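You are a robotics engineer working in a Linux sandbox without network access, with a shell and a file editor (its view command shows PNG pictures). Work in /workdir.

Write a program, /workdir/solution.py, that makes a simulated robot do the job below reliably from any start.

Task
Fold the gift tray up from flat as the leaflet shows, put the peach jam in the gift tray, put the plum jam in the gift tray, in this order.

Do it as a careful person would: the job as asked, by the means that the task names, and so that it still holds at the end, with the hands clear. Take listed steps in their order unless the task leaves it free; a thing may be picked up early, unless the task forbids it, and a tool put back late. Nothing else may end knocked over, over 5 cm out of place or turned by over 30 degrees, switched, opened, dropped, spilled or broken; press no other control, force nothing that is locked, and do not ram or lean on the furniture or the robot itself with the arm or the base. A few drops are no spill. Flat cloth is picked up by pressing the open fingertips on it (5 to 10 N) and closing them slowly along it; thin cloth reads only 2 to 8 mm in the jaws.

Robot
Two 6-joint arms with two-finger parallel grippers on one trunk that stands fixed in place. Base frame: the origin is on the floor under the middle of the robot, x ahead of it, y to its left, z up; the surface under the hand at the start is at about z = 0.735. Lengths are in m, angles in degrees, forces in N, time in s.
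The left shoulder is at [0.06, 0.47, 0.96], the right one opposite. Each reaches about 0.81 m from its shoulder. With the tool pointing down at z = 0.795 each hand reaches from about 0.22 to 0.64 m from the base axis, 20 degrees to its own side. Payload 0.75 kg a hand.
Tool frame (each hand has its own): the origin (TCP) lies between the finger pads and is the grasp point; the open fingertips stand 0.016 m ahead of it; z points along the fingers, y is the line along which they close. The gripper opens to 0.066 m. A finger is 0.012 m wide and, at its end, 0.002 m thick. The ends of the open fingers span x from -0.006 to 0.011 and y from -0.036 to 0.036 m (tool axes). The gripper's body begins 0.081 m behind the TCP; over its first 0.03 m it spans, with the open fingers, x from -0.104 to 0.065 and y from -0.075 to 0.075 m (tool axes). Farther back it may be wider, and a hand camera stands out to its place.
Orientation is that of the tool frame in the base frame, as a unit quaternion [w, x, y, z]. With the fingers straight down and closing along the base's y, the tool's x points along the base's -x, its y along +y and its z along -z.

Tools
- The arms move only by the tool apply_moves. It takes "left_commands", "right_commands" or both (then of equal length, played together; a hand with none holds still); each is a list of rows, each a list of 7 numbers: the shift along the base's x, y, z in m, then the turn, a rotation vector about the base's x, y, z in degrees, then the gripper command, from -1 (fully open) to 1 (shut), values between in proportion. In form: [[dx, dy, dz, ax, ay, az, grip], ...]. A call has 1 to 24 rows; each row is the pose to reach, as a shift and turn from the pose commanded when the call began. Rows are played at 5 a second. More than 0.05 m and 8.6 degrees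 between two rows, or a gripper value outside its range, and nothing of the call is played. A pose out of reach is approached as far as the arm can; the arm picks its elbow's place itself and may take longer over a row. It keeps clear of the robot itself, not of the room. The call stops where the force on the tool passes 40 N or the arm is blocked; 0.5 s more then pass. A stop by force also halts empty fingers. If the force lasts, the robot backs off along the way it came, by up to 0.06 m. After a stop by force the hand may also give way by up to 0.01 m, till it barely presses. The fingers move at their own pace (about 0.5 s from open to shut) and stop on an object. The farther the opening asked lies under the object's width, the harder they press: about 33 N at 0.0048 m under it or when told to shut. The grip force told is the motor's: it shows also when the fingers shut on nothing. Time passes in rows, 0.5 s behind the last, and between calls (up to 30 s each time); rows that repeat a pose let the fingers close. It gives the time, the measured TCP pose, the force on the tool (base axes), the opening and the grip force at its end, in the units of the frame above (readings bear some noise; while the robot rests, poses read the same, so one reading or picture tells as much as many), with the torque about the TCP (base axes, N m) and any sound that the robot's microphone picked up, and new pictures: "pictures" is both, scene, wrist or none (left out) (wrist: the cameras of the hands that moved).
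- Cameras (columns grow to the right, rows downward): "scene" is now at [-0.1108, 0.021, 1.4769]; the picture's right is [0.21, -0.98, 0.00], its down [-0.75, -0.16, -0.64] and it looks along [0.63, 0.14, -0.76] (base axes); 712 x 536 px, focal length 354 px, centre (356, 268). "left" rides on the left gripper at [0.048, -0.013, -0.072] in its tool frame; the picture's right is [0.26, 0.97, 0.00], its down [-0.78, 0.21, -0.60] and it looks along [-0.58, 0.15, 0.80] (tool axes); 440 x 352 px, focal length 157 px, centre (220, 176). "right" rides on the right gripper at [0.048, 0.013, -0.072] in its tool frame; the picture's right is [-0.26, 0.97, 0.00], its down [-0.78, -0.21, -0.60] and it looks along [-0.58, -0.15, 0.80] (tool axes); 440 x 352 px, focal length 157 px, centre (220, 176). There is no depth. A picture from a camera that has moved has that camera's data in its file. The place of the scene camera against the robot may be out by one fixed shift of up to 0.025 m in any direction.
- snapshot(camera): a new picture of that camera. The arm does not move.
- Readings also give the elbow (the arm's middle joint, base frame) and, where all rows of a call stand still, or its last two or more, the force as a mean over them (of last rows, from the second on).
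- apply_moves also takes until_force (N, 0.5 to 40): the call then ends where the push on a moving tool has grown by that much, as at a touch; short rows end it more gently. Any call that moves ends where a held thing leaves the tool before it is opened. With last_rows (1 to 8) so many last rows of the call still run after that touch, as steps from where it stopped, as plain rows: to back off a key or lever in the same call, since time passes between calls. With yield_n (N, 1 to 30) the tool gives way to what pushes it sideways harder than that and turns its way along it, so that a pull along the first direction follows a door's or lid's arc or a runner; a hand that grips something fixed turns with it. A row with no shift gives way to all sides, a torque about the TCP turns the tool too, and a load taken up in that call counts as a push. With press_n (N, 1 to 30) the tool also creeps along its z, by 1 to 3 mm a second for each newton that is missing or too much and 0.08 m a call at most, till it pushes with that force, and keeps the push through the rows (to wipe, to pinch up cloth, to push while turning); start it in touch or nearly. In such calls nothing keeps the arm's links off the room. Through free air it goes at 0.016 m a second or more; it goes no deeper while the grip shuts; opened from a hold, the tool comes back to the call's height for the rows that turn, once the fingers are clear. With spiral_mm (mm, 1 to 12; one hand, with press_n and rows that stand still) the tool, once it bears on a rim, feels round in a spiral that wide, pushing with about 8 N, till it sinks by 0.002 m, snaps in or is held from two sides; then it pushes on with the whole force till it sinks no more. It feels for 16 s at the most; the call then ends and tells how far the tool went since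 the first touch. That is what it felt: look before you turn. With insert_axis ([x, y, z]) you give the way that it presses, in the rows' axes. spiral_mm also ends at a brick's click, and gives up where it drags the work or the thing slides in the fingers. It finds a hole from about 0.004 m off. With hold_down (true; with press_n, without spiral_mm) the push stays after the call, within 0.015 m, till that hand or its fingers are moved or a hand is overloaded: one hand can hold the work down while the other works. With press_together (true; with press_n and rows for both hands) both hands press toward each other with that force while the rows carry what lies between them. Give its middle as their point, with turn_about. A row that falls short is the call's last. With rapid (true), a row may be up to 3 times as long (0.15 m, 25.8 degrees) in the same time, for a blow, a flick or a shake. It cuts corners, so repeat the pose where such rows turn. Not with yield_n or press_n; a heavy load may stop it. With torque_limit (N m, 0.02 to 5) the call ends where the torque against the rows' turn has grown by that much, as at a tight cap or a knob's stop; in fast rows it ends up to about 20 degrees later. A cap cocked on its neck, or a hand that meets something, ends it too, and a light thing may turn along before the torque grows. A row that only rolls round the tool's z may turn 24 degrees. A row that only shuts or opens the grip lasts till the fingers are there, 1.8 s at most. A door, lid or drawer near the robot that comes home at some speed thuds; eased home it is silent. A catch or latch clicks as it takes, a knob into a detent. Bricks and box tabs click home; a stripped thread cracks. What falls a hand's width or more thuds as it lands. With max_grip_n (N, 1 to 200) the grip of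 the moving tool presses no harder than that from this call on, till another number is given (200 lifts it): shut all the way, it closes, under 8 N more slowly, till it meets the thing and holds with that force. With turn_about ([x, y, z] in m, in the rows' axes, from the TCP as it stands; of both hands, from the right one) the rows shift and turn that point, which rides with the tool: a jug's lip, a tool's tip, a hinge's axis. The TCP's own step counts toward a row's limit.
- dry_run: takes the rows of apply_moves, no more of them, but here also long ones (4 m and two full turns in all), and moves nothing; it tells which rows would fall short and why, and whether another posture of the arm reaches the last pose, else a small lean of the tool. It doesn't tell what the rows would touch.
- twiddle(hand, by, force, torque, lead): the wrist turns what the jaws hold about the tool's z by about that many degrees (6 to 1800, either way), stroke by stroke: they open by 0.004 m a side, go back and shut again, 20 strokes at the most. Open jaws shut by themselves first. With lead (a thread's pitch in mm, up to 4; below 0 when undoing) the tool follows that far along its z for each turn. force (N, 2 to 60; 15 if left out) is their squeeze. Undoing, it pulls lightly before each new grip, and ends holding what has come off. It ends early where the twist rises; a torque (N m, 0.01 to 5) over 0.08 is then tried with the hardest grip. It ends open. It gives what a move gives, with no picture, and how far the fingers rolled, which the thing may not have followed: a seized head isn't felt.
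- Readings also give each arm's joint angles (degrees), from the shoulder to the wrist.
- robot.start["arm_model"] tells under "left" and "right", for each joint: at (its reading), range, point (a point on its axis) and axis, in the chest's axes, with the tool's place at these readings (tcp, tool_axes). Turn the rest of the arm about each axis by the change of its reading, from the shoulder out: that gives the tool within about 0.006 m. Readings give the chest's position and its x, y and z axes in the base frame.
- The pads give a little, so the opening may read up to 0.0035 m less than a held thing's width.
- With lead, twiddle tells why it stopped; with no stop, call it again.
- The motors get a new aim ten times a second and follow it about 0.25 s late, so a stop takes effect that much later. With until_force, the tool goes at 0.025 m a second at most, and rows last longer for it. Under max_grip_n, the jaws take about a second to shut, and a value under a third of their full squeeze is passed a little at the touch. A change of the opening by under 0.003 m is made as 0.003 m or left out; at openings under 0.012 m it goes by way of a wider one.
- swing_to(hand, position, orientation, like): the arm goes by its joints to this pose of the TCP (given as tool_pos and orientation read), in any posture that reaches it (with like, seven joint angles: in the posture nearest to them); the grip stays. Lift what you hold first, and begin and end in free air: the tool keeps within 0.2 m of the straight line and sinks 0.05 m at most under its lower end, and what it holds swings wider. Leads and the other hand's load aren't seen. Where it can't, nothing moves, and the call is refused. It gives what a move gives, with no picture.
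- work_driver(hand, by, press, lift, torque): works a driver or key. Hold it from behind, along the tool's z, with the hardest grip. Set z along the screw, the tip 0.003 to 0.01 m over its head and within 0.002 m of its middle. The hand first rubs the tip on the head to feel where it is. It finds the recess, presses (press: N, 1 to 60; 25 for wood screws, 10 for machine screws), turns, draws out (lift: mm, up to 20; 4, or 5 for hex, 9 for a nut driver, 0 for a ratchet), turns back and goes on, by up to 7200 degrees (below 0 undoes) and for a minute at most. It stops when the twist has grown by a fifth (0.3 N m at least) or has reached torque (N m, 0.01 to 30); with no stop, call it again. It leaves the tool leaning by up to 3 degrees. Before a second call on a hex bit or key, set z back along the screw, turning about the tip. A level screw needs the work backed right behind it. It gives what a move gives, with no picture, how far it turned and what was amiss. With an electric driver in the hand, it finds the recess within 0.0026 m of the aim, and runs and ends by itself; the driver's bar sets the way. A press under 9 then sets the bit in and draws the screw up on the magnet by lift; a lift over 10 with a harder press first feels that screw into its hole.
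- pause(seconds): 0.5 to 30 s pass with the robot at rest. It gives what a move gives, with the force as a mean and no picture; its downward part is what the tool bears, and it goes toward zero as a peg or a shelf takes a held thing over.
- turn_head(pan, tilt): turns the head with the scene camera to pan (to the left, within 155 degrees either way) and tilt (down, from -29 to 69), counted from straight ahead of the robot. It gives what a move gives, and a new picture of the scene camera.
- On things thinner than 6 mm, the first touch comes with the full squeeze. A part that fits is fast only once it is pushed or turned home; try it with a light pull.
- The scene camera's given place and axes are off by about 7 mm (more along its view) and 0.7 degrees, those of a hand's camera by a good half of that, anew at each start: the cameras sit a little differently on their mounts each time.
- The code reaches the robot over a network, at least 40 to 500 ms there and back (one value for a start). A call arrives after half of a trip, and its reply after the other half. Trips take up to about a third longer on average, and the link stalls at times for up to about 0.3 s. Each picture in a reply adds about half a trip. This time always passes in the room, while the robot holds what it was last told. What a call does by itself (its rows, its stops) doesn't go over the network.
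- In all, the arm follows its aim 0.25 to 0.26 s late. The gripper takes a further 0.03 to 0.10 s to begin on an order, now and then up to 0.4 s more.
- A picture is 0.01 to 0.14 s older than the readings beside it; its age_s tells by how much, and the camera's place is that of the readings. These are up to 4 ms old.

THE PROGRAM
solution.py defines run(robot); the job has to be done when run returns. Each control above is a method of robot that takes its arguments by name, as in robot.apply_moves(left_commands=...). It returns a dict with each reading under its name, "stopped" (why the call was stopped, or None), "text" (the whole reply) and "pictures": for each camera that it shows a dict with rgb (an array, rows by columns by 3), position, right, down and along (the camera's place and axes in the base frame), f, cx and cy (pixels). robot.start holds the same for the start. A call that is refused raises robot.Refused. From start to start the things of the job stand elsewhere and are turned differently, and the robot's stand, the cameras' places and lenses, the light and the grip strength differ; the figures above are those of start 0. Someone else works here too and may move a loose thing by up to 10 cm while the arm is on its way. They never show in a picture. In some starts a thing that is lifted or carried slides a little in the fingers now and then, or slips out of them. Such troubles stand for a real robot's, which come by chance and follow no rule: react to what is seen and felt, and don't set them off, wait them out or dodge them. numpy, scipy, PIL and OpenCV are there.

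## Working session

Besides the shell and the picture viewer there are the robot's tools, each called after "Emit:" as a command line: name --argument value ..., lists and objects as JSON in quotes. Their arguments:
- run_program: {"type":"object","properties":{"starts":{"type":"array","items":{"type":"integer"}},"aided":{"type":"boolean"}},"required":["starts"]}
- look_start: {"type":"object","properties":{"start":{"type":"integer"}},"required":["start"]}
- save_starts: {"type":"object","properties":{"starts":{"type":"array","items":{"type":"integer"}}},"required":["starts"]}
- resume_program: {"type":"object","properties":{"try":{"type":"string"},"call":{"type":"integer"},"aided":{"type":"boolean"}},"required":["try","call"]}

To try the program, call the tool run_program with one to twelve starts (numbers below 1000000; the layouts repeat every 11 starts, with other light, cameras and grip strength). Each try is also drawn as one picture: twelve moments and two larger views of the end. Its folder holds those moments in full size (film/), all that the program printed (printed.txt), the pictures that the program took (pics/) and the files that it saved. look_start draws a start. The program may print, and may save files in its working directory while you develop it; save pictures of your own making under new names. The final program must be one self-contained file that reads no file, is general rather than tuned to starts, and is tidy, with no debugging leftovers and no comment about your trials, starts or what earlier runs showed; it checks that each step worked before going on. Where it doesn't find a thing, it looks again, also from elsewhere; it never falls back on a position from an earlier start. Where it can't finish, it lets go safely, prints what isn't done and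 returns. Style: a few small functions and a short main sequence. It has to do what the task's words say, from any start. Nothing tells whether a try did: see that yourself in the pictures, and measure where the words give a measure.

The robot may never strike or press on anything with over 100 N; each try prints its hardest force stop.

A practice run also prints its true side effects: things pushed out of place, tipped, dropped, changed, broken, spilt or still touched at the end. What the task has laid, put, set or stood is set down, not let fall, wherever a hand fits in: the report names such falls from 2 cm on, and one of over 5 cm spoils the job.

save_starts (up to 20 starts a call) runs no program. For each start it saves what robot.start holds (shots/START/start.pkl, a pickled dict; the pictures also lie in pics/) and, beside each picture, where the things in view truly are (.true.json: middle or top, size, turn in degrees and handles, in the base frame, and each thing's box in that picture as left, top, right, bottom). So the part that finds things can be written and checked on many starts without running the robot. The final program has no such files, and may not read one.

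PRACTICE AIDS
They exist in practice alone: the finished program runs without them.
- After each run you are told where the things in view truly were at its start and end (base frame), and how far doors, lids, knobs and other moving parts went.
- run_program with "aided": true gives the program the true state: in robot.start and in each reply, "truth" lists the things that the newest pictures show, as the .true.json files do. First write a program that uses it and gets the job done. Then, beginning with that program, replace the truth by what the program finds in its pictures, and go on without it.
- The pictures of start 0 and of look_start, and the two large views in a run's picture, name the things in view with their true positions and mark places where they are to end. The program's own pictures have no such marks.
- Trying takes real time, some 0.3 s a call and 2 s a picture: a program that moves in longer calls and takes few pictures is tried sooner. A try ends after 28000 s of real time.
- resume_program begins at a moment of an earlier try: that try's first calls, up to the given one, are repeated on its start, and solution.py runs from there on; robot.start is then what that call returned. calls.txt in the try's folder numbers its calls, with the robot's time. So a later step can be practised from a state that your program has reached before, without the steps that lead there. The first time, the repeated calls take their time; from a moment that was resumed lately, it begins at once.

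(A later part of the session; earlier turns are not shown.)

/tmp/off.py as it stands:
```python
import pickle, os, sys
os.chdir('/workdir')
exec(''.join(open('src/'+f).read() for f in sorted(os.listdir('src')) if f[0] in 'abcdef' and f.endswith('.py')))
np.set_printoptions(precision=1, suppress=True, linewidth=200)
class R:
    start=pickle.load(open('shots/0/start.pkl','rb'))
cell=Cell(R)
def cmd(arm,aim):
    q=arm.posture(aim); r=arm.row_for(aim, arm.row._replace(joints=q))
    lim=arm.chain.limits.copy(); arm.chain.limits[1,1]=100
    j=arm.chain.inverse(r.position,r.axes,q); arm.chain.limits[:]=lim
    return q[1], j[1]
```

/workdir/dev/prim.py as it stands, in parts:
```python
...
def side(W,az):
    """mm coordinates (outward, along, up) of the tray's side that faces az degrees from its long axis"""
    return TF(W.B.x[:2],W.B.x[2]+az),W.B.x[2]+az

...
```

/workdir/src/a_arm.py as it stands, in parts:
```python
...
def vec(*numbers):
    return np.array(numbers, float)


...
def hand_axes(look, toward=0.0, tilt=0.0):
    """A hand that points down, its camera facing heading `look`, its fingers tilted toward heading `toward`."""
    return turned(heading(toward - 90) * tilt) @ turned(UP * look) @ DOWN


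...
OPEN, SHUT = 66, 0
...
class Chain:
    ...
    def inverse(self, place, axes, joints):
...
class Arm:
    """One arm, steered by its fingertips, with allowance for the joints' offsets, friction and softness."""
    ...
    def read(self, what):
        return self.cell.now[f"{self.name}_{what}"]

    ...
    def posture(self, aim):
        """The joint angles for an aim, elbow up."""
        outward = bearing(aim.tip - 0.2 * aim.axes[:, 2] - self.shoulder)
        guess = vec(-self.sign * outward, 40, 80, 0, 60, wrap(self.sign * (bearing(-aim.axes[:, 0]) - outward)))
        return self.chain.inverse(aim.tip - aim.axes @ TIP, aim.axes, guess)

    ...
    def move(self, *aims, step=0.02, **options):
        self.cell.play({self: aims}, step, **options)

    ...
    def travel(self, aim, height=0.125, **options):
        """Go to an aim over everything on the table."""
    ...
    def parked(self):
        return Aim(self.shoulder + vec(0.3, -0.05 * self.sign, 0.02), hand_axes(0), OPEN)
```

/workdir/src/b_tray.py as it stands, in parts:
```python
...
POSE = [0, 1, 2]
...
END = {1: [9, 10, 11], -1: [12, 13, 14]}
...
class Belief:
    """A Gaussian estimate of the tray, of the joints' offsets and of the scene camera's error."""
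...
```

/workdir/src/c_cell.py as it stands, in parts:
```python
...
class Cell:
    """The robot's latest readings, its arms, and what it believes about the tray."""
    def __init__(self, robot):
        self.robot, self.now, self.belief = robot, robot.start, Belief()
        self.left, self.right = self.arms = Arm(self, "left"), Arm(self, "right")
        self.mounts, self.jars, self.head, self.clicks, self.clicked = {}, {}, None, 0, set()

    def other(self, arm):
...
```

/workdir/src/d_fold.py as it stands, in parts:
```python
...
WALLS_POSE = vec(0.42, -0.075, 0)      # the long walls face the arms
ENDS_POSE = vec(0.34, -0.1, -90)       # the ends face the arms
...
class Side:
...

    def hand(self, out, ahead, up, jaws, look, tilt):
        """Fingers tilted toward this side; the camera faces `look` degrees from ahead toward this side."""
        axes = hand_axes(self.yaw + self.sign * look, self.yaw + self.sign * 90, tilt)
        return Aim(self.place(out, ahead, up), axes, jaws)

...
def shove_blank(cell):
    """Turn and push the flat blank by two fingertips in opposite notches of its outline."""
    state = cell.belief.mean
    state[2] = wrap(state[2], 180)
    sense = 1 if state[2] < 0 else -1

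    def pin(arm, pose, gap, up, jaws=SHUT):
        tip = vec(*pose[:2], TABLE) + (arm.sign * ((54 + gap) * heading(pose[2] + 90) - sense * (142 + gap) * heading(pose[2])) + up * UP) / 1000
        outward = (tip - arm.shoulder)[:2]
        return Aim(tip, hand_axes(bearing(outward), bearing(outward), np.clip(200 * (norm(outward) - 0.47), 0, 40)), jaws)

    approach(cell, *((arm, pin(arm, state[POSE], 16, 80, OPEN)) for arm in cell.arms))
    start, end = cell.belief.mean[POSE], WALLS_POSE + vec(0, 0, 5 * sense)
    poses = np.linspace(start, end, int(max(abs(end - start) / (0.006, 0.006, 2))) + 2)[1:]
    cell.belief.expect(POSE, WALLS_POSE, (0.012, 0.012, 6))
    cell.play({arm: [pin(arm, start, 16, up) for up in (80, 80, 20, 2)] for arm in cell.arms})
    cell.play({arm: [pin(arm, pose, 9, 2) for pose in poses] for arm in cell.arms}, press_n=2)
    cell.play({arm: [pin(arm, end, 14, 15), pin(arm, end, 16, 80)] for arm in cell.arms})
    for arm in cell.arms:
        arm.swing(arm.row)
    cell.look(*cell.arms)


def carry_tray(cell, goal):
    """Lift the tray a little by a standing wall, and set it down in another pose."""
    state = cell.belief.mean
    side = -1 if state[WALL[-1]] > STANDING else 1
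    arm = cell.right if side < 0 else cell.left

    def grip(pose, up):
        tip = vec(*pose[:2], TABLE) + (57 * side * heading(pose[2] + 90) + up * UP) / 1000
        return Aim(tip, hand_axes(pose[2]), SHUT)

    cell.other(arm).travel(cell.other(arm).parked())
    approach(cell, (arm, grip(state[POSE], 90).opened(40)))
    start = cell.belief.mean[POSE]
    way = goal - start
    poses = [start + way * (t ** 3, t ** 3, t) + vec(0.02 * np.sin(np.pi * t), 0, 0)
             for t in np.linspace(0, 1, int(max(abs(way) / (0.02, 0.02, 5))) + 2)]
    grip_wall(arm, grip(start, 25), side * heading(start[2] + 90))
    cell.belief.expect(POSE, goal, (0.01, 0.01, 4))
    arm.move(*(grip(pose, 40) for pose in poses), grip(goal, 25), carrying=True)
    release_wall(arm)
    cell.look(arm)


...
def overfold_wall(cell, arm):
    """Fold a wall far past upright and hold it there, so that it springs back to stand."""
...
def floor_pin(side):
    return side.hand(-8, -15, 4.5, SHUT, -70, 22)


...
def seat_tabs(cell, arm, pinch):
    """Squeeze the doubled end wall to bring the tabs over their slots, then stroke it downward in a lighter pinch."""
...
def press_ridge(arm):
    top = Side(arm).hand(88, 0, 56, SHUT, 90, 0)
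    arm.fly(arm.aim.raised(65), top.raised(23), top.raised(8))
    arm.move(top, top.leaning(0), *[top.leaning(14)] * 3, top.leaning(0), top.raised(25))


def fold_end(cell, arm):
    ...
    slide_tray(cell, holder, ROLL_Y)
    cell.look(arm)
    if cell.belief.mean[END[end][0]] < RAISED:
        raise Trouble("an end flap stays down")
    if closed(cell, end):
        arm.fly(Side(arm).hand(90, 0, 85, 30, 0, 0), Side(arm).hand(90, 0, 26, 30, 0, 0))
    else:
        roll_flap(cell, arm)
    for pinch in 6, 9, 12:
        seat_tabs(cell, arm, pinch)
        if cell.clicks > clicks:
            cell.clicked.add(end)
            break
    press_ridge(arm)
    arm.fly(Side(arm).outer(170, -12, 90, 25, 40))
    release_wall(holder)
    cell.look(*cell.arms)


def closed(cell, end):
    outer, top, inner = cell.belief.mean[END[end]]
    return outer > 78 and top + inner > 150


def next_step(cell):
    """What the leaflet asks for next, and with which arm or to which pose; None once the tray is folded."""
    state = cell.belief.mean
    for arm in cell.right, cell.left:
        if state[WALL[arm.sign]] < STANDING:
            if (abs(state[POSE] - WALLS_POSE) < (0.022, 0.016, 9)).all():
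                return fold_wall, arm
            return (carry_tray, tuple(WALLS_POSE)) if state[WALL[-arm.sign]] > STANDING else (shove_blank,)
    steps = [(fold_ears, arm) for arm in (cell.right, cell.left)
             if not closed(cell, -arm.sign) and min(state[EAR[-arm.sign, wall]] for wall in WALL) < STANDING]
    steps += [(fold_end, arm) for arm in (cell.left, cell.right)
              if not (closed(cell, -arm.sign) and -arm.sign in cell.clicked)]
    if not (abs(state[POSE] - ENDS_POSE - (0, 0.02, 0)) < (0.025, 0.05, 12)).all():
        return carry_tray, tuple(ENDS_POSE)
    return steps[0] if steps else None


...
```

```bash
cd /workdir; python3 - <<'E'
p='src/d_fold.py'; s=open(p).read()
s=s.replace('''    def hand(self, out, ahead, up, jaws, look, tilt):
        """Fingers tilted toward this side; the camera faces `look` degrees from ahead toward this side."""
        axes = hand_axes(self.yaw + self.sign * look, self.yaw + self.sign * 90, tilt)
''','''    def hand(self, out, ahead, up, jaws, look, tilt, toward=90):
        """The camera faces `look` and the fingers tilt `toward`, both in degrees from ahead round to this side."""
        axes = hand_axes(self.yaw + self.sign * look, self.yaw + self.sign * toward, tilt)
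''')
s=s.replace("return side.hand(-8, -15, 4.5, SHUT, -70, 22)","return side.hand(-8, -15, 4.5, SHUT, -70, 24, 68)")
s=s.replace('''    start, end = cell.belief.mean[POSE], WALLS_POSE + vec(0, 0, 5 * sense)
''','''    start = cell.belief.mean[POSE]
    end = WALLS_POSE + np.r_[np.clip(WALLS_POSE[:2] - start[:2], -0.007, 0.007), 5 * sense]
''')
s=s.replace('''    for pinch in 6, 9, 12:
        seat_tabs(cell, arm, pinch)
        if cell.clicks > clicks:
            cell.clicked.add(end)
            break
    press_ridge(arm)
''','''    try:
        for pinch in 6, 9:
            if cell.clicks == clicks:
                seat_tabs(cell, arm, pinch)
        press_ridge(arm)
    finally:
        cell.tries[end] = cell.tries[end] - 1 if cell.clicks == clicks else 0
''')
s=s.replace("if not (closed(cell, -arm.sign) and -arm.sign in cell.clicked)]","if not closed(cell, -arm.sign) or cell.tries[-arm.sign] > 0]")
open(p,'w').write(s)
p='src/c_cell.py'; s=open(p).read()
s=s.replace("        self.mounts, self.jars, self.head, self.clicks, self.clicked = {}, {}, None, 0, set()\n","        self.mounts, self.jars, self.head, self.clicks = {}, {}, None, 0\n        self.tries = dict.fromkeys(END, 5)     # how often each end may still be pressed till its tabs click\n")
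open(p,'w').write(s)
E
cat > /tmp/t.py <<'E'
exec(open('/tmp/off.py').read())
import collections, itertools
worst=collections.defaultdict(lambda:np.full(6,99.))
def call(self,name,**k): return dict(stopped=None,text='')
Cell.call=call; Cell.look=lambda *a:None; Arm.width=lambda a:2.5; Arm.fly=lambda s,*a,step=0.02,**k:s.move(*a,step=step)
approach=lambda cell,*aims:[arm.travel(aim) for arm,aim in aims]
rf=Arm.row_for
def row_for(arm,aim,last):
    f=sys._getframe(1)
    while f.f_code.co_name in('plan','play','move','<lambda>','travel','<genexpr>','<listcomp>'): f=f.f_back
    key=(arm.name,f.f_code.co_name)
    r=rf(arm,aim,last); j=arm.wide.inverse(r.position,r.axes,r.joints)
    worst[key]=np.minimum(worst[key],np.minimum(j-arm.chain.limits[:,0],arm.chain.limits[:,1]-j)); return r
Arm.row_for=row_for
import copy
def reset(pose,**creases):
    cell.belief=Belief(); cell.belief.mean[:3]=pose
    for k,v in creases.items(): cell.belief.mean[int(k[1:])]=v
    for a in cell.arms:
        a.wide=copy.deepcopy(a.chain); a.wide.limits=a.wide.limits+[-30,30]
        a.row=rf(a,a.parked(),a.row._replace(joints=a.posture(a.parked())))
def go(name,f,*a):
    try: f(cell,*a)
    except Trouble as t:
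        if 'stays' not in str(t): print(name,cell.belief.mean[:3]*[1000,1000,1],t)
for d in itertools.product((-1,1),repeat=3):
    p=WALLS_POSE+vec(0.022,0.016,9)*d
    reset(p); go('wallR',fold_wall,cell.right); overfold_wall(cell,cell.right)
    reset(p,c4=87); go('wallL',fold_wall,cell.left)
    reset(p+vec(0,-.02,0),c4=87,c3=87); go('carry',carry_tray,ENDS_POSE)
    p=ENDS_POSE+vec(0,.02,0)+vec(0.025,0.05,12)*d
    for a in cell.arms:
        reset(p,c4=87,c3=87); go('ears'+a.name,fold_ears,a)
        reset(p,c4=87,c3=87); go('end'+a.name,fold_end,a)
for p in [(.42,-.012,-66),(.464,-.081,-64),(.418,-.121,35),(.482,-.06,-79),(.496,-.041,-59),(.441,-.145,56),(.468,-.049,126),(.42,-.04,162),(.451,-.083,97),(.451,-.143,-86),(.462,-.069,-54)]:
    reset(p); go('shove',shove_blank)
for k,v in worst.items():
    if v.min()<8: print(k,v)
E
python3 /tmp/t.py
```

```text
endright [ 315. -130. -102.] a pose is out of reach
wallL [442. -95.  -9.] a pose is out of reach
earsleft [ 365. -130. -102.] a pose is out of reach
earsright [ 365. -130. -102.] a pose is out of reach
endright [ 365. -130. -102.] a pose is out of reach
wallL [442. -95.  -9.] a pose is out of reach
('left', 'pin_floor') [99.   2.7 40.3 99.  67.6 35.7]
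('left', 'scoop_wall') [99.   1.6 27.3 99.  58.1 99. ]
('left', 'overfold_wall') [99.   6.2 45.4 99.  69.6 99. ]
('left', 'fold_ears') [99.   4.3 34.9 99.  49.1  9.9]
('left', 'fold_ear') [99.   1.8 18.9 99.  46.6 90.5]
('left', 'fold_end') [99.  20.8 40.9 99.  49.1  2.8]
('left', 'raise_flap') [99.  13.3 44.5 76.4 65.5  4.1]
('left', 'grip_wall') [99.   2.5 17.7 99.  47.9  3.1]
('left', 'release_wall') [99.   7.7 30.8 99.  59.   9.3]
('left', 'slide_tray') [99.  13.8 55.4 99.  78.3  4.5]
('left', 'shove_blank') [99.   3.1 43.  99.  49.1 99. ]
```

```bash
cd /workdir; ls; wc -l src/*; cat b.sh; cat v.sh; cat /tmp/t.py; cat /tmp/off.py
```

```text
b.sh
d.sh
dev
k.sh
last.sh
mont.py
pics
runs
shots
solution.py
src
start0
v.sh
  242 src/a_arm.py
  349 src/b_tray.py
  113 src/c_cell.py
  368 src/d_fold.py
  148 src/e_jar.py
   28 src/f_main.py
   93 src/z_dev.py
 1341 total
#!/bin/bash
# b.sh final | b.sh [extra dev file]
cd /workdir/src
if [ "$1" = final ]; then cat [a-f]_*.py > ../solution.py; else cat [a-f]_*.py z_dev.py "$@" > ../solution.py; fi
python3 -m py_compile ../solution.py && rm -rf ../__pycache__
#!/bin/bash
# v.sh [run prefix or ""] [grep]: the log of a run; without a pattern only steps, looks and events
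d=$(ls -d /workdir/runs/${1}* | tail -1); echo $d; cd $d
sed -E 's/ +/ /g; s/\[ /[/g; s/ \]/]/g' dbg.txt | grep -E "${2:-STEP|LOOK|TRUE|TROUBLE|!!|REFUSED|JAR}" | cut -c1-${W:-170}; tail -1 calls.txt; tail -4 printed.txt | cut -c1-200
exec(open('/tmp/off.py').read())
import collections, itertools
worst=collections.defaultdict(lambda:np.full(6,99.))
def call(self,name,**k): return dict(stopped=None,text='')
Cell.call=call; Cell.look=lambda *a:None; Arm.width=lambda a:2.5; Arm.fly=lambda s,*a,step=0.02,**k:s.move(*a,step=step)
approach=lambda cell,*aims:[arm.travel(aim) for arm,aim in aims]
rf=Arm.row_for
def row_for(arm,aim,last):
    f=sys._getframe(1)
    while f.f_code.co_name in('plan','play','move','<lambda>','travel','<genexpr>','<listcomp>'): f=f.f_back
    key=(arm.name,f.f_code.co_name)
    r=rf(arm,aim,last); j=arm.wide.inverse(r.position,r.axes,r.joints)
    worst[key]=np.minimum(worst[key],np.minimum(j-arm.chain.limits[:,0],arm.chain.limits[:,1]-j)); return r
Arm.row_for=row_for
import copy
def reset(pose,**creases):
    cell.belief=Belief(); cell.belief.mean[:3]=pose
    for k,v in creases.items(): cell.belief.mean[int(k[1:])]=v
    for a in cell.arms:
        a.wide=copy.deepcopy(a.chain); a.wide.limits=a.wide.limits+[-30,30]
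        a.row=rf(a,a.parked(),a.row._replace(joints=a.posture(a.parked())))
def go(name,f,*a):
    try: f(cell,*a)
    except Trouble as t:
        if 'stays' not in str(t): print(name,cell.belief.mean[:3]*[1000,1000,1],t)
for d in itertools.product((-1,1),repeat=3):
    p=WALLS_POSE+vec(0.022,0.016,9)*d
    reset(p); go('wallR',fold_wall,cell.right); overfold_wall(cell,cell.right)
    reset(p,c4=87); go('wallL',fold_wall,cell.left)
    reset(p+vec(0,-.02,0),c4=87,c3=87); go('carry',carry_tray,ENDS_POSE)
    p=ENDS_POSE+vec(0,.02,0)+vec(0.025,0.05,12)*d
    for a in cell.arms:
        reset(p,c4=87,c3=87); go('ears'+a.name,fold_ears,a)
        reset(p,c4=87,c3=87); go('end'+a.name,fold_end,a)
for p in [(.42,-.012,-66),(.464,-.081,-64),(.418,-.121,35),(.482,-.06,-79),(.496,-.041,-59),(.441,-.145,56),(.468,-.049,126),(.42,-.04,162),(.451,-.083,97),(.451,-.143,-86),(.462,-.069,-54)]:
    reset(p); go('shove',shove_blank)
for k,v in worst.items():
    if v.min()<8: print(k,v)
import pickle, os, sys
os.chdir('/workdir')
exec(''.join(open('src/'+f).read() for f in sorted(os.listdir('src')) if f[0] in 'abcdef' and f.endswith('.py')))
np.set_printoptions(precision=1, suppress=True, linewidth=200)
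class R:
    start=pickle.load(open('shots/0/start.pkl','rb'))
cell=Cell(R)
def cmd(arm,aim):
    q=arm.posture(aim); r=arm.row_for(aim, arm.row._replace(joints=q))
    lim=arm.chain.limits.copy(); arm.chain.limits[1,1]=100
    j=arm.chain.inverse(r.position,r.axes,q); arm.chain.limits[:]=lim
    return q[1], j[1]
```

```bash
cd /workdir; cat src/a_arm.py src/b_tray.py
```

```text
"""Fold the gift tray up from flat, then put the peach jam and the plum jam in it.

Lengths in the base frame are in m, those on the tray and between the jaws in mm; angles are in degrees.
"""
import re
from contextlib import suppress
from typing import NamedTuple

import cv2
import numpy as np
from numpy.linalg import norm
from scipy import ndimage
from scipy.optimize import least_squares
from scipy.spatial.transform import Rotation

TABLE = 0.735
UP = np.array([0.0, 0.0, 1.0])
DOWN = np.diag([-1.0, 1.0, -1.0])


class Trouble(Exception):
    """A step cannot go on as planned."""


# ---------------------------------------------------------------- geometry

def vec(*numbers):
    return np.array(numbers, float)


def wrap(angle, period=360):
    return (angle + period / 2) % period - period / 2


def cos_sin(angle):
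    return np.cos(np.radians(angle)), np.sin(np.radians(angle))


def heading(angle):
    return vec(*cos_sin(angle), 0)


def bearing(direction):
    return np.degrees(np.arctan2(direction[1], direction[0]))


def turned(rotation_vector):
    return Rotation.from_rotvec(rotation_vector, degrees=True).as_matrix()


def turn_between(old, new):
    return Rotation.from_matrix(new @ old.T).as_rotvec(degrees=True)


def hand_axes(look, toward=0.0, tilt=0.0):
    """A hand that points down, its camera facing heading `look`, its fingers tilted toward heading `toward`."""
    return turned(heading(toward - 90) * tilt) @ turned(UP * look) @ DOWN


# ---------------------------------------------------------------- arms

TIP = vec(0.003, 0, 0.016)                     # between the fingertips, in the tool frame
JOINTS = [0, 1, 3, 4, 5, 6]                    # the entries of a joint reading that move
SOFTNESS = vec(0.12, 0.17, 0.17, 1, 0.5, 1)    # degrees that each joint gives per N m
OPEN, SHUT = 66, 0


class Aim(NamedTuple):
    """Where the fingertips are to be, and with what force they are to push there."""
    tip: np.ndarray
    axes: np.ndarray
    jaws: float
    push: np.ndarray = vec(0, 0, 0)
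    resting: bool = False

    def by(self, shift):
        return self._replace(tip=self.tip + shift, push=vec(0, 0, 0), resting=False)

    def raised(self, mm):
        return self.by(UP * mm / 1000)

    def opened(self, jaws):
        return self._replace(jaws=jaws)

    def pushing(self, force):
        return self._replace(push=force)

    def leaning(self, newtons):
        return self._replace(push=-UP * newtons, resting=True)


class Row(NamedTuple):
    """An aim, the joints' angles and last directions there, and the pose that the motors are told for it."""
    aim: Aim
    joints: np.ndarray
    drift: np.ndarray
    position: np.ndarray
    axes: np.ndarray


class Chain:
    """The kinematics of one arm."""

    def __init__(self, model, chest):
        self.zero, self.limits, self.axes, points = (np.array(model[k])[JOINTS] for k in ("at", "range", "axis", "point"))
        self.points, self.tcp = points + chest, np.add(model["tcp"], chest)
        self.tool = Rotation.from_matrix(np.transpose(model["tool_axes"])).as_matrix()

    def forward(self, joints):
        """The tool's place, its axes and the Jacobian."""
        axes, shift, lines = np.eye(3), np.zeros(3), []
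        for axis, point, step in zip(self.axes, self.points, turned(self.axes * (joints - self.zero)[:, None])):
            lines.append((axes @ axis, axes @ point + shift))
            axes, shift = axes @ step, shift + axes @ (point - step @ point)
        place, (spin, pivot) = axes @ self.tcp + shift, np.swapaxes(lines, 0, 1)
        return place, axes @ self.tool, np.c_[np.cross(spin, place - pivot), spin].T

    def inverse(self, place, axes, joints):
        for _ in range(100):
            at, at_axes, jacobian = self.forward(joints)
            miss = np.r_[place - at, np.radians(turn_between(at_axes, axes))]
            if abs(miss).max() < 1e-5:
                break
            step = np.degrees(np.linalg.solve(jacobian.T @ jacobian + 1e-5 * np.eye(6), jacobian.T @ miss))
            joints = np.clip(joints + step * min(1, 15 / abs(step).max()), *self.limits.T)
        if norm(miss) > 0.002:
            raise Trouble("a pose is out of reach")
        return joints


class Arm:
    """One arm, steered by its fingertips, with allowance for the joints' offsets, friction and softness."""

    def __init__(self, cell, name):
        self.cell, self.name, self.sign = cell, name, 1 if name == "left" else -1
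        self.chain = Chain(cell.now["arm_model"][name], cell.now["chest position"])
        self.shoulder = self.chain.points[1]
        self.learnt = np.zeros((2, 6))
        self.row = self.row_here(OPEN)

    @property
    def aim(self):
        return self.row.aim

    @property
    def offsets(self):
        return self.cell.belief.mean[CAMERA[self.name]]

    def read(self, what):
        return self.cell.now[f"{self.name}_{what}"]

    def width(self):
        return 1000 * self.read("gripper_width")

    def read_pose(self):
        return np.array(self.read("tool_pos")), Rotation.from_quat(np.roll(self.read("orientation"), -1)).as_matrix()

    def read_joints(self):
        return self.chain.inverse(*self.read_pose(), np.array(self.read("joint angles"))[JOINTS])

    def aim_of(self, joints, jaws):
        place, axes, _ = self.chain.forward(joints)
        return Aim(place + axes @ TIP, axes, jaws)

    def row_here(self, jaws):
        joints = self.read_joints() + self.offsets
        return Row(self.aim_of(joints, jaws), joints, np.zeros(6), *self.read_pose())

    def correct(self, change):
        """Take up a change in the estimate of the joints' offsets."""
        joints = self.row.joints + change
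        tip, axes = self.aim_of(joints, SHUT)[:2]
        self.row = self.row._replace(joints=joints, aim=self.aim._replace(tip=tip, axes=axes))

    def posture(self, aim):
        """The joint angles for an aim, elbow up."""
        outward = bearing(aim.tip - 0.2 * aim.axes[:, 2] - self.shoulder)
        guess = vec(-self.sign * outward, 40, 80, 0, 60, wrap(self.sign * (bearing(-aim.axes[:, 0]) - outward)))
        return self.chain.inverse(aim.tip - aim.axes @ TIP, aim.axes, guess)

    def row_for(self, aim, last):
        joints = self.chain.inverse(aim.tip - aim.axes @ TIP, aim.axes, last.joints)
        drift = vec(0, 1, 0, 0, 0, 0) if aim.resting else np.clip(last.drift + 10 * (joints - last.joints), -1, 1)
        jacobian = self.chain.forward(joints)[2]
        rising = vec(-0.16, 0.25, 0.05, -0.2, -0.3, -0.2) + self.learnt[0]
        falling = vec(0.16, -0.5 - 6 * jacobian[2, 1], 0.95, 0.18, 0.22, 0.2) + self.learnt[1]
        lag = (rising * (1 + drift) + falling * (1 - drift)) / 2
        give = SOFTNESS * (jacobian.T @ np.r_[aim.push, np.cross(aim.axes @ TIP, aim.push)])
        return Row(aim, joints, drift, *self.chain.forward(joints - self.offsets - lag + give)[:2])

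    def plan(self, aims, step):
        """For each aim, the rows that lead to it in a straight line."""
        row, legs = self.row, []
        for aim in aims:
            start, rows = row.aim, []
            shift, turn, push = aim.tip - start.tip, turn_between(start.axes, aim.axes), aim.push - start.push
            count = int(max(norm(shift) / step, norm(turn) / max(5, 250 * step), norm(push) / 6) + 0.999) or 1
            for t in np.arange(1, count + 1) / count:
                last, row = row, self.row_for(aim._replace(
                    tip=start.tip + t * shift, axes=turned(t * turn) @ start.axes, push=start.push + t * push), row)
                jump, twist = row.position - last.position, turn_between(last.axes, row.axes)
                if norm(jump) > 0.048 or norm(twist) > 8.4:
                    rows.append(row._replace(position=last.position + jump / 2, axes=turned(twist / 2) @ last.axes))
                rows.append(row)
            legs.append(rows)
        return legs

    def commands(self, rows):
        return [np.r_[row.position - self.row.position, turn_between(self.row.axes, row.axes),
                      1 - row.aim.jaws / 33].tolist() for row in rows]

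    def swing(self, row):
        """Tell the motors a row's pose outright; later rows count from it."""
        orientation = np.roll(Rotation.from_matrix(row.axes).as_quat(), 1)
        self.cell.call("swing_to", hand=self.name, position=row.position.tolist(), orientation=orientation.tolist(),
                       like=np.insert(row.joints, 2, 0).tolist())
        self.row = row

    def anchor(self):
        self.swing(self.row_here(self.aim.jaws))

    def move(self, *aims, step=0.02, **options):
        self.cell.play({self: aims}, step, **options)

    def fly(self, *aims, step=0.02, **options):
        """Move through free air, and learn from the miss how far the joints lag."""
        self.move(*aims, step=step, **options)
        miss = np.clip(self.read_joints() + self.offsets - self.row.joints, -0.6, 0.6)
        self.learnt += vec(0.2, 0.4, 0.4, 0.15, 0.15, 0.15) * miss * [self.row.drift > 0.99, self.row.drift < -0.99]

    def travel(self, aim, height=0.125, **options):
        """Go to an aim over everything on the table."""
        start, end = (a.by(UP * max(0, TABLE + height - a.tip[2])) for a in (self.aim, aim))
        first, last = self.row.joints, self.posture(end)
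        count = int(abs(last - first).max() / 30) + 1
        between = [aim._replace(tip=start.tip + t * (end.tip - start.tip), axes=self.chain.forward(first + t * (last - first))[1])
                   for t in np.arange(1, count) / count]
        self.fly(start, *between, end, aim, step=0.03, **options)

    def parked(self):
        return Aim(self.shoulder + vec(0.3, -0.05 * self.sign, 0.02), hand_axes(0), OPEN)


# ---------------------------------------------------------------- the tray's shape

def mirrored(*half):
    return np.array(half + tuple((x, -y) for x, y in half[::-1]), float)


# The panels' outlines: the first number runs away from the crease, the second along it.
CARD = 0.003
FLOOR = mirrored((-93.2, 56.5), (93.2, 56.5))
LONG_WALL = mirrored((0, 90), (53.5, 90))
EAR_SHAPE = np.array([(0, 3), (47, 4), (52, 7), (52, 36), (27, 50), (0, 51.5)])
END_FLAP = mirrored((0, 58.5), (53.2, 58.5)), mirrored((0, 54.3), (6.7, 54.3)), mirrored((0, 54.2), (51, 51.6))
SLOT = np.array([(84.3, 18), (84.3, 42), (88.9, 42), (88.9, 18)])

# What is estimated: the tray's x, y and heading, its creases' angles, and what is amiss with each camera's pose.
# Walls are named by their side across the tray, ends by their side along it, ears by both.
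POSE = [0, 1, 2]
WALL = {1: 3, -1: 4}
EAR = {(1, 1): 5, (1, -1): 6, (-1, 1): 7, (-1, -1): 8}
END = {1: [9, 10, 11], -1: [12, 13, 14]}
CAMERA = {"left": slice(15, 21), "right": slice(21, 27), "scene": slice(27, 33)}

PRIED, RAISED, STANDING = 20, 35, 62
FLAP_RAISED, FLAP_LOCKED = (49, 20, 2), (90, 86, 93)
WALL_GUESSES, EAR_GUESSES = range(0, 101, 5), range(-20, 101, 10)
FLAP_GUESSES = ((0, 0, 0), (12, 5, 2), (25, 10, 0), (37, 15, 0), FLAP_RAISED, (52, 40, 15), (52, 55, 30), (55, 58, 55),
                (65, 65, 45), (75, 80, 50), FLAP_LOCKED)


def bent(away, normal, angle):
    c, s = cos_sin(angle)
    return c * away + s * normal, c * normal - s * away


def panels(state):
    """For each panel: origin, axis away from its crease, axis along it, inner normal and outline."""
    along, across, middle = heading(state[2]), heading(state[2] + 90), vec(state[0], state[1], TABLE + CARD / 2)
    found = [(middle, along, across, UP, FLOOR)]
    for side in WALL:
        origin = middle + side * across * 0.0565
        away, normal = bent(side * across, UP, state[WALL[side]])
        found.append((origin, away, along, normal, LONG_WALL))
        for end in END:
            ear_away, ear_normal = bent(end * along, normal, state[EAR[end, side]])
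            found.append((origin + end * along * 0.09, ear_away, away, ear_normal, EAR_SHAPE))
    for end in END:
        origin, away, normal = middle + end * along * 0.0932, end * along, UP
        for crease, outline in zip(END[end], END_FLAP):
            away, normal = bent(away, normal, state[crease])
            found.append((origin, away, across, normal, outline))
            origin = origin + away * outline[1, 0] / 1000
    return found


def edge_samples():
    """Points on the panels' edges: panel, place (2), direction of the edge (2), outward normal (2), on a slot."""
    loops = [(k, panel[4], False) for k, panel in enumerate(panels(np.zeros(15)))]
    loops += [(0, SLOT * corner, True) for corner in EAR]
    samples = []
    for panel, outline, slot in loops:
        for p, q in zip(outline, np.roll(outline, -1, 0)):
            tangent = (q - p) / norm(q - p)
            normal = vec(tangent[1], -tangent[0])
            normal *= np.sign(normal @ (p - outline.mean(0))) * (-1 if slot else 1)
            if not slot or norm(q - p) > 6:
                samples += [(panel, *(p + s * tangent), *tangent, *normal, slot) for s in np.arange(2.5, norm(q - p) - 2, 4)]
    return np.array(samples)


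EDGES = edge_samples()


def panel_frames(state):
    return np.array([panel[:4] for panel in panels(state)])


def on_card(frames, samples, face, shift=0):
    """The samples' places in the base frame, on the given face of the card."""
    frame, xy = frames[samples[:, 0].astype(int)], samples[:, 1:3] + shift
    return frame[:, 0] + (xy[:, :1] * frame[:, 1] + xy[:, 1:] * frame[:, 2]) / 1000 + face[:, None] * frame[:, 3] * CARD / 2


# ---------------------------------------------------------------- cameras

def project(camera, points):
    ray = points - camera["position"]
    depth = np.maximum(ray @ camera["along"], 0.01)
    flat = np.stack([ray @ camera["right"], ray @ camera["down"]], -1) / depth[..., None]
    return camera["f"] * flat + vec(camera["cx"], camera["cy"]) - 0.5


def pixel_grid(view):
    return np.moveaxis(np.indices(view["rgb"].shape[:2])[::-1], 0, -1)


def back_project(camera, pixels, z):
    flat = (pixels + 0.5 - vec(camera["cx"], camera["cy"])) / camera["f"]
    ray = flat[..., :1] * camera["right"] + flat[..., 1:] * camera["down"] + camera["along"]
    return camera["position"] + ray * (z - camera["position"][2]) / np.minimum(ray[..., 2:], -1e-3)


def displaced(camera, change, about=None):
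    """The camera shifted by change[:3] and turned by change[3:]."""
    turn, about = turned(change[3:]), camera["position"] if about is None else about
    return dict(camera, position=about + change[:3] + turn @ (camera["position"] - about),
                **{axis: turn @ camera[axis] for axis in ("right", "down", "along")})


def corrected(view, estimate):
    change = estimate[CAMERA[view["name"]]]
    if view["name"] == "scene":
        return displaced(view, change)
    change = view["jacobian"] @ change
    return displaced(view, np.r_[np.radians(change[:3]), change[3:]], view["tcp"])


def sample(image, pixels):
    return ndimage.map_coordinates(image, [pixels[..., 1], pixels[..., 0]], order=1, mode="nearest")


FINGER = np.array([(0.0109, 0.0403, 0.001), (0.008, 0.033, 0.016), (-0.002, 0.033, 0.016), (-0.0048, 0.033, 0.001)])


def finger_edges(camera):
    """Pixels on the outline of the open fingertips, and its normals there."""
    pixels, normals = [], []
    for side in (1, -1):
        corners = project(camera, FINGER * [1, side, 1])
        for a, b in zip(corners, corners[1:]):
            normal = vec(b[1] - a[1], a[0] - b[0]) / norm(b - a)
            pixels += [a + t * (b - a) for t in np.linspace(0.2, 0.8, 7)]
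            normals += [normal * np.sign(normal @ (a - corners.mean(0)))] * 7
    return np.array(pixels), np.array(normals)


def find_mount(picture, arm):
    """How a hand camera truly sits in the tool frame, told from the dark open fingertips in its picture."""
    place, axes = arm.read_pose()
    camera = dict(picture, position=(picture["position"] - place) @ axes,
                  **{axis: picture[axis] @ axes for axis in ("right", "down", "along")})
    light = cv2.GaussianBlur(picture["rgb"].max(2).astype("f4"), (0, 0), 0.7)
    capped = np.minimum(cv2.GaussianBlur(light, (0, 0), 1.0), 110)
    shifts = np.mgrid[-16:16.1:1.5, -16:16.1:1.5].reshape(2, -1).T / 1000
    depth, guesses = (FINGER.mean(0) * [1, 0, 1] - camera["position"]) @ camera["along"], []
    for ahead in np.arange(-0.018, 0.0181, 0.003):
        pixels, normals = finger_edges(displaced(camera, np.r_[ahead * camera["along"], 0, 0, 0]))
        pixels = pixels - (shifts * camera["f"] / (depth - ahead))[:, None]
        score = (sample(capped, pixels + 2.5 * normals) - 2 * sample(capped, pixels - 2.5 * normals)).mean(1)
        right, down = shifts[score.argmax()]
        guesses.append((score.max(), *(ahead * camera["along"] + right * camera["right"] + down * camera["down"]), 0, 0, 0))
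    mount = np.array(max(guesses)[1:])
    for reach in (4, 3, 2):
        (pixels, normals), along = finger_edges(displaced(camera, mount)), np.arange(-reach - 1, reach + 1.01, 0.5)
        rise = np.maximum(np.gradient(sample(light, pixels[:, None] + along[:, None] * normals[:, None]), axis=1), 0)
        rise = np.where(rise > 0.5 * rise.max(1, keepdims=True), rise, 0) ** 2
        seen = pixels + normals * (rise @ along / (rise.sum(1) + 1e-9))[:, None]
        mount = least_squares(
            lambda m: np.r_[((finger_edges(displaced(camera, m))[0] - seen) * normals).sum(1), m[:3] / 0.005, m[3:] / 0.4],
            mount, loss="soft_l1", f_scale=0.7, x_scale=[0.001] * 3 + [0.5] * 3).x
    return mount


# ---------------------------------------------------------------- seeing the tray

def colour_maps(rgb):
    """Maps that tell the red card from the rest; `vote` is 1 on card, -1 off it, and 0 where it is too dark to tell."""
    red, green, blue = np.moveaxis(cv2.GaussianBlur(rgb.astype("f4"), (0, 0), 0.6), 2, 0)
    ratio = (red - green) / (red + green + 8)
    vote = ((ratio > 0.36) & (red > 45)).astype("f4") - ((ratio < 0.3) & (red > 55))
    return dict(redness=red - 1.9 * green + 0.45 * blue, ratio=ratio, red=red, vote=vote)


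def fill(mask, camera, corners):
    """Draw the part of a convex polygon that lies before the camera."""
    depth = (corners - camera["position"]) @ camera["along"] - 0.015
    if depth.min() < 0:
        kept = []
        for p, q, d, e in zip(corners, np.roll(corners, -1, 0), depth, np.roll(depth, -1)):
            kept += [p] * int(d >= 0) + ([p + (q - p) * d / (d - e)] if d * e < 0 else [])
        corners = np.array(kept)
    if len(corners):
        cv2.fillConvexPoly(mask, np.round(project(camera, corners) * 16).astype("i4"), 1, shift=4)


def silhouettes(views, estimate):
    faces = [origin + (outline[:, :1] * away + outline[:, 1:] * along) / 1000
             for origin, away, along, _, outline in panels(estimate)]
    for view in views:
        camera, mask = corrected(view, estimate), np.zeros(view["vote"].shape, "u1")
        for corners in faces:
            fill(mask, camera, corners)
        yield view, mask.view(bool)


def overlap(views, estimate):
    """Roughly how many cm2 of the modelled tray look like card, less those that do not."""
    return sum(view["vote"][mask].sum() * view["pixel_area"] for view, mask in silhouettes(views, estimate))


def agreement(views, estimate):
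    """The share of the modelled tray that looks like card, of all that is lit."""
    votes = np.concatenate([view["vote"][mask] * view["pixel_area"] for view, mask in silhouettes(views, estimate)])
    return votes.clip(0).sum() / (abs(votes).sum() + 1e-9)


def hidden(camera, state, points, own):
    """Whether the rays to these points meet another panel than their own."""
    rays, met = points - camera["position"], np.zeros(len(points), bool)
    for k, (origin, away, along, normal, outline) in enumerate(panels(state)):
        origin = origin + normal * CARD / 2 * np.sign((camera["position"] - origin) @ normal)
        t = (origin - camera["position"]) @ normal / (rays @ normal + 1e-12)
        hit, edge = 1000 * (camera["position"] + t[:, None] * rays - origin), np.roll(outline, -1, 0) - outline
        inside = (edge[:, 0] * ((hit @ along)[:, None] - outline[:, 1])
                  - edge[:, 1] * ((hit @ away)[:, None] - outline[:, 0])) / norm(edge, axis=1)
        met |= ((inside > -0.3).all(1) | (inside < 0.3).all(1)) & (t > 0) & (own != k)
    return met


def outline_points(camera, state, reach):
    """The edge samples that lie on the tray's outline in a picture, with their face, pixel and outward normal."""
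    frames = panel_frames(state)
    frame = frames[EDGES[:, 0].astype(int)]
    face = np.sign(((camera["position"] - frame[:, 0]) * frame[:, 3]).sum(1))
    points = on_card(frames, EDGES, face)
    pixels = project(camera, points)
    tangent, outward = (project(camera, on_card(frames, EDGES, face, EDGES[:, k:k + 2])) - pixels for k in (3, 5))
    normals = tangent[:, ::-1] * [1, -1] / (norm(tangent, axis=1, keepdims=True) + 1e-9)
    scale = (normals * outward).sum(1)
    shown = ((pixels > 3) & (pixels < np.array(camera["red"].shape[::-1]) - 4)).all(1)
    shown &= (points - camera["position"]) @ camera["along"] > 0.02
    shown &= np.where(EDGES[:, 7], (abs(scale) > 0.55) & (reach < 4), abs(scale) > 0.08)
    for gap in (1, 3, 6):
        shown &= ~hidden(camera, state, on_card(frames, EDGES, face, gap * EDGES[:, 5:7]), EDGES[:, 0])
    return EDGES[shown], face[shown], pixels[shown], (normals * np.sign(scale)[:, None])[shown]


def match_edges(camera, state, reach):
    """Pair the outline's points with where the card's edge is seen, up to `reach` pixels along their normals."""
    samples, face, pixels, normals = outline_points(camera, state, reach)
    along = np.arange(-reach - 2.5, reach + 2.51, 0.5)
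    lines = pixels[:, None] + along[:, None] * normals[:, None]
    redness, ratio, red = (sample(camera[k], lines) for k in ("redness", "ratio", "red"))
    card, other, at = (ratio > 0.36) & (red > 45), (ratio < 0.3) & (red > 55), np.arange(5, len(along) - 5)
    edge = card[:, at - 3] & card[:, at - 5] & ~card[:, at + 3] & (other[:, at + 3] | other[:, at + 5] | (samples[:, 7:] > 0))
    score = edge * (redness[:, at - 1] - redness[:, at + 1]) / (1 + (along[at] / reach) ** 2)
    found, near = score.max(1) > 8, at[score.argmax(1)][:, None] + np.arange(-3, 4)
    fall = np.maximum(np.take_along_axis(redness, near - 1, 1) - np.take_along_axis(redness, near + 1, 1), 0) ** 2
    offset = (fall * along[near]).sum(1) / (fall.sum(1) + 1e-9)
    return samples[found], face[found], (pixels + offset[:, None] * normals)[found], normals[found]


def climb(score, start, steps):
    """Pattern search for a higher score, along the entries that have a step."""
    best, moves = score(start), np.diag(steps)[steps > 0]
    for scale in (1, 0.5, 0.25):
        for _ in range(8):
            before = best
            for move in np.r_[moves, -moves] * scale:
                if (value := score(start + move)) > best:
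                    start, best = start + move, value
            if best == before:
                break
    return start


class Belief:
    """A Gaussian estimate of the tray, of the joints' offsets and of the scene camera's error."""

    FINE = np.r_[0.003, 0.003, 1.5, [4] * 12, [1.5] * 12, [np.inf] * 6]
    NUDGE = np.r_[1e-4, 1e-4, [0.05] * 13, [0.02] * 12, [1e-4] * 3, [0.02] * 3]

    def __init__(self):
        self.mean = np.zeros(33)
        self.cov = np.diag(np.r_[0.1, 0.1, 30, [0.3] * 12, [0.5, 0.6, 0.6, 2.5, 2.5, 3.5] * 2, [0.012] * 3, [0.7] * 3] ** 2)
        self.unsure = {}

    def loosen(self, entries, spread):
        entries = np.r_[entries]
        self.cov[entries, entries] += np.square(spread)

    def expect(self, entries, values, spread, others=()):
        """These entries have changed: likely to `values`, else to one of `others`."""
        self.mean[entries] = values
        self.loosen(entries, spread)
        if len(others):
            self.unsure[tuple(np.r_[entries])] = others

    def doubt_creases(self):
        for group, guesses in (WALL, WALL_GUESSES), (EAR, EAR_GUESSES), (END, FLAP_GUESSES):
            for entries in group.values():
                self.expect(entries, self.mean[entries], 5, guesses)

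    def rough_fit(self, views):
        """Bring what is uncertain near enough for the edges to be matched, by the silhouette alone."""
        start, spread = self.mean.copy(), np.sqrt(np.diag(self.cov))
        for entries, others in self.unsure.items():
            guesses = np.tile(start, (len(others) + 1, 1))
            guesses[1:, entries] = np.reshape(others, (len(others), -1))
            start = max(guesses, key=lambda guess: overlap(views, guess) - 3 * (guess != start).any())
        steps = np.where(spread > self.FINE, np.minimum(spread, 4 * self.FINE), 0)
        return start, climb(lambda x: overlap(views, x) - 0.3 * np.square((x - start) / spread).sum(), start, steps)

    def fine_fit(self, views, prior, estimate):
        """Robust Gauss-Newton fit of the model's outline to the card's edges."""
        weight = np.linalg.inv(self.cov)
        free = np.r_[(slice(15), *(CAMERA[view["name"]] for view in views))]
        for widest in (10, 6, 4, 3, 2.5):
            reaches = [max(2.5, widest * (0.4 if view["name"] == "scene" else 1)) for view in views]
            pairs = [match_edges(corrected(view, estimate), estimate, reach) for view, reach in zip(views, reaches)]
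            reach = np.repeat(reaches, [len(pair[0]) for pair in pairs])

            def misses(x):
                frames = panel_frames(x)
                return np.concatenate([((project(corrected(view, x), on_card(frames, samples, face)) - seen) * normals).sum(1)
                                       for view, (samples, face, seen, normals) in zip(views, pairs)])

            miss, slope, step = misses(estimate), np.zeros((len(reach), 33)), np.zeros(33)
            for k in free:
                slope[:, k] = (misses(estimate + np.diag(self.NUDGE)[k]) - miss) / self.NUDGE[k]
            for strictness in (1.5, 2.5, 4, 4):
                trust = 1 / (1 + ((miss + slope @ step) * strictness / reach) ** 2) / np.maximum(reach / 2, 1.5) ** 2
                information = slope.T * trust @ slope + weight
                step = -np.linalg.solve(information, slope.T * trust @ miss + weight @ (estimate - prior))
            estimate = estimate + step
        return estimate, np.linalg.inv(information), int((abs(misses(estimate)) < 1).sum())

    def update(self, views):
        """Take in the views, if the tray shows in them about as believed."""
        mean, cov, points = self.fine_fit(views, *self.rough_fit(views))
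        if points < 40 or agreement(views, mean) < 0.88:
            return False
        self.mean, self.cov, self.unsure = mean, cov, {}
        return True

    def search(self, view):
        """Look for the tray anywhere on the table before the robot."""
        places = back_project(corrected(view, self.mean), pixel_grid(view), TABLE)
        near = (places[..., 0] > 0.15) & (places[..., 0] < 0.85) & (abs(places[..., 1]) < 0.55)
        labels = ndimage.label(ndimage.binary_closing((view["vote"] > 0) & near))[0]
        card = labels == 1 + np.bincount(labels.ravel(), minlength=2)[1:].argmax()
        if card.sum() * view["pixel_area"] < 80:
            return False
        guesses = [np.r_[places[card].mean(0)[:2], self.mean[2] + turn, self.mean[3:]] for turn in range(-90, 90, 15)]
        guesses = [climb(lambda x: overlap([view], x), guess, np.r_[0.02, 0.02, 6, np.zeros(30)])
                   for guess in sorted(guesses, key=lambda x: -overlap([view], x))[:3]]
        self.expect(POSE, max(guesses, key=lambda x: overlap([view], x))[POSE], (0.02, 0.02, 5))
        return self.update([view])
```

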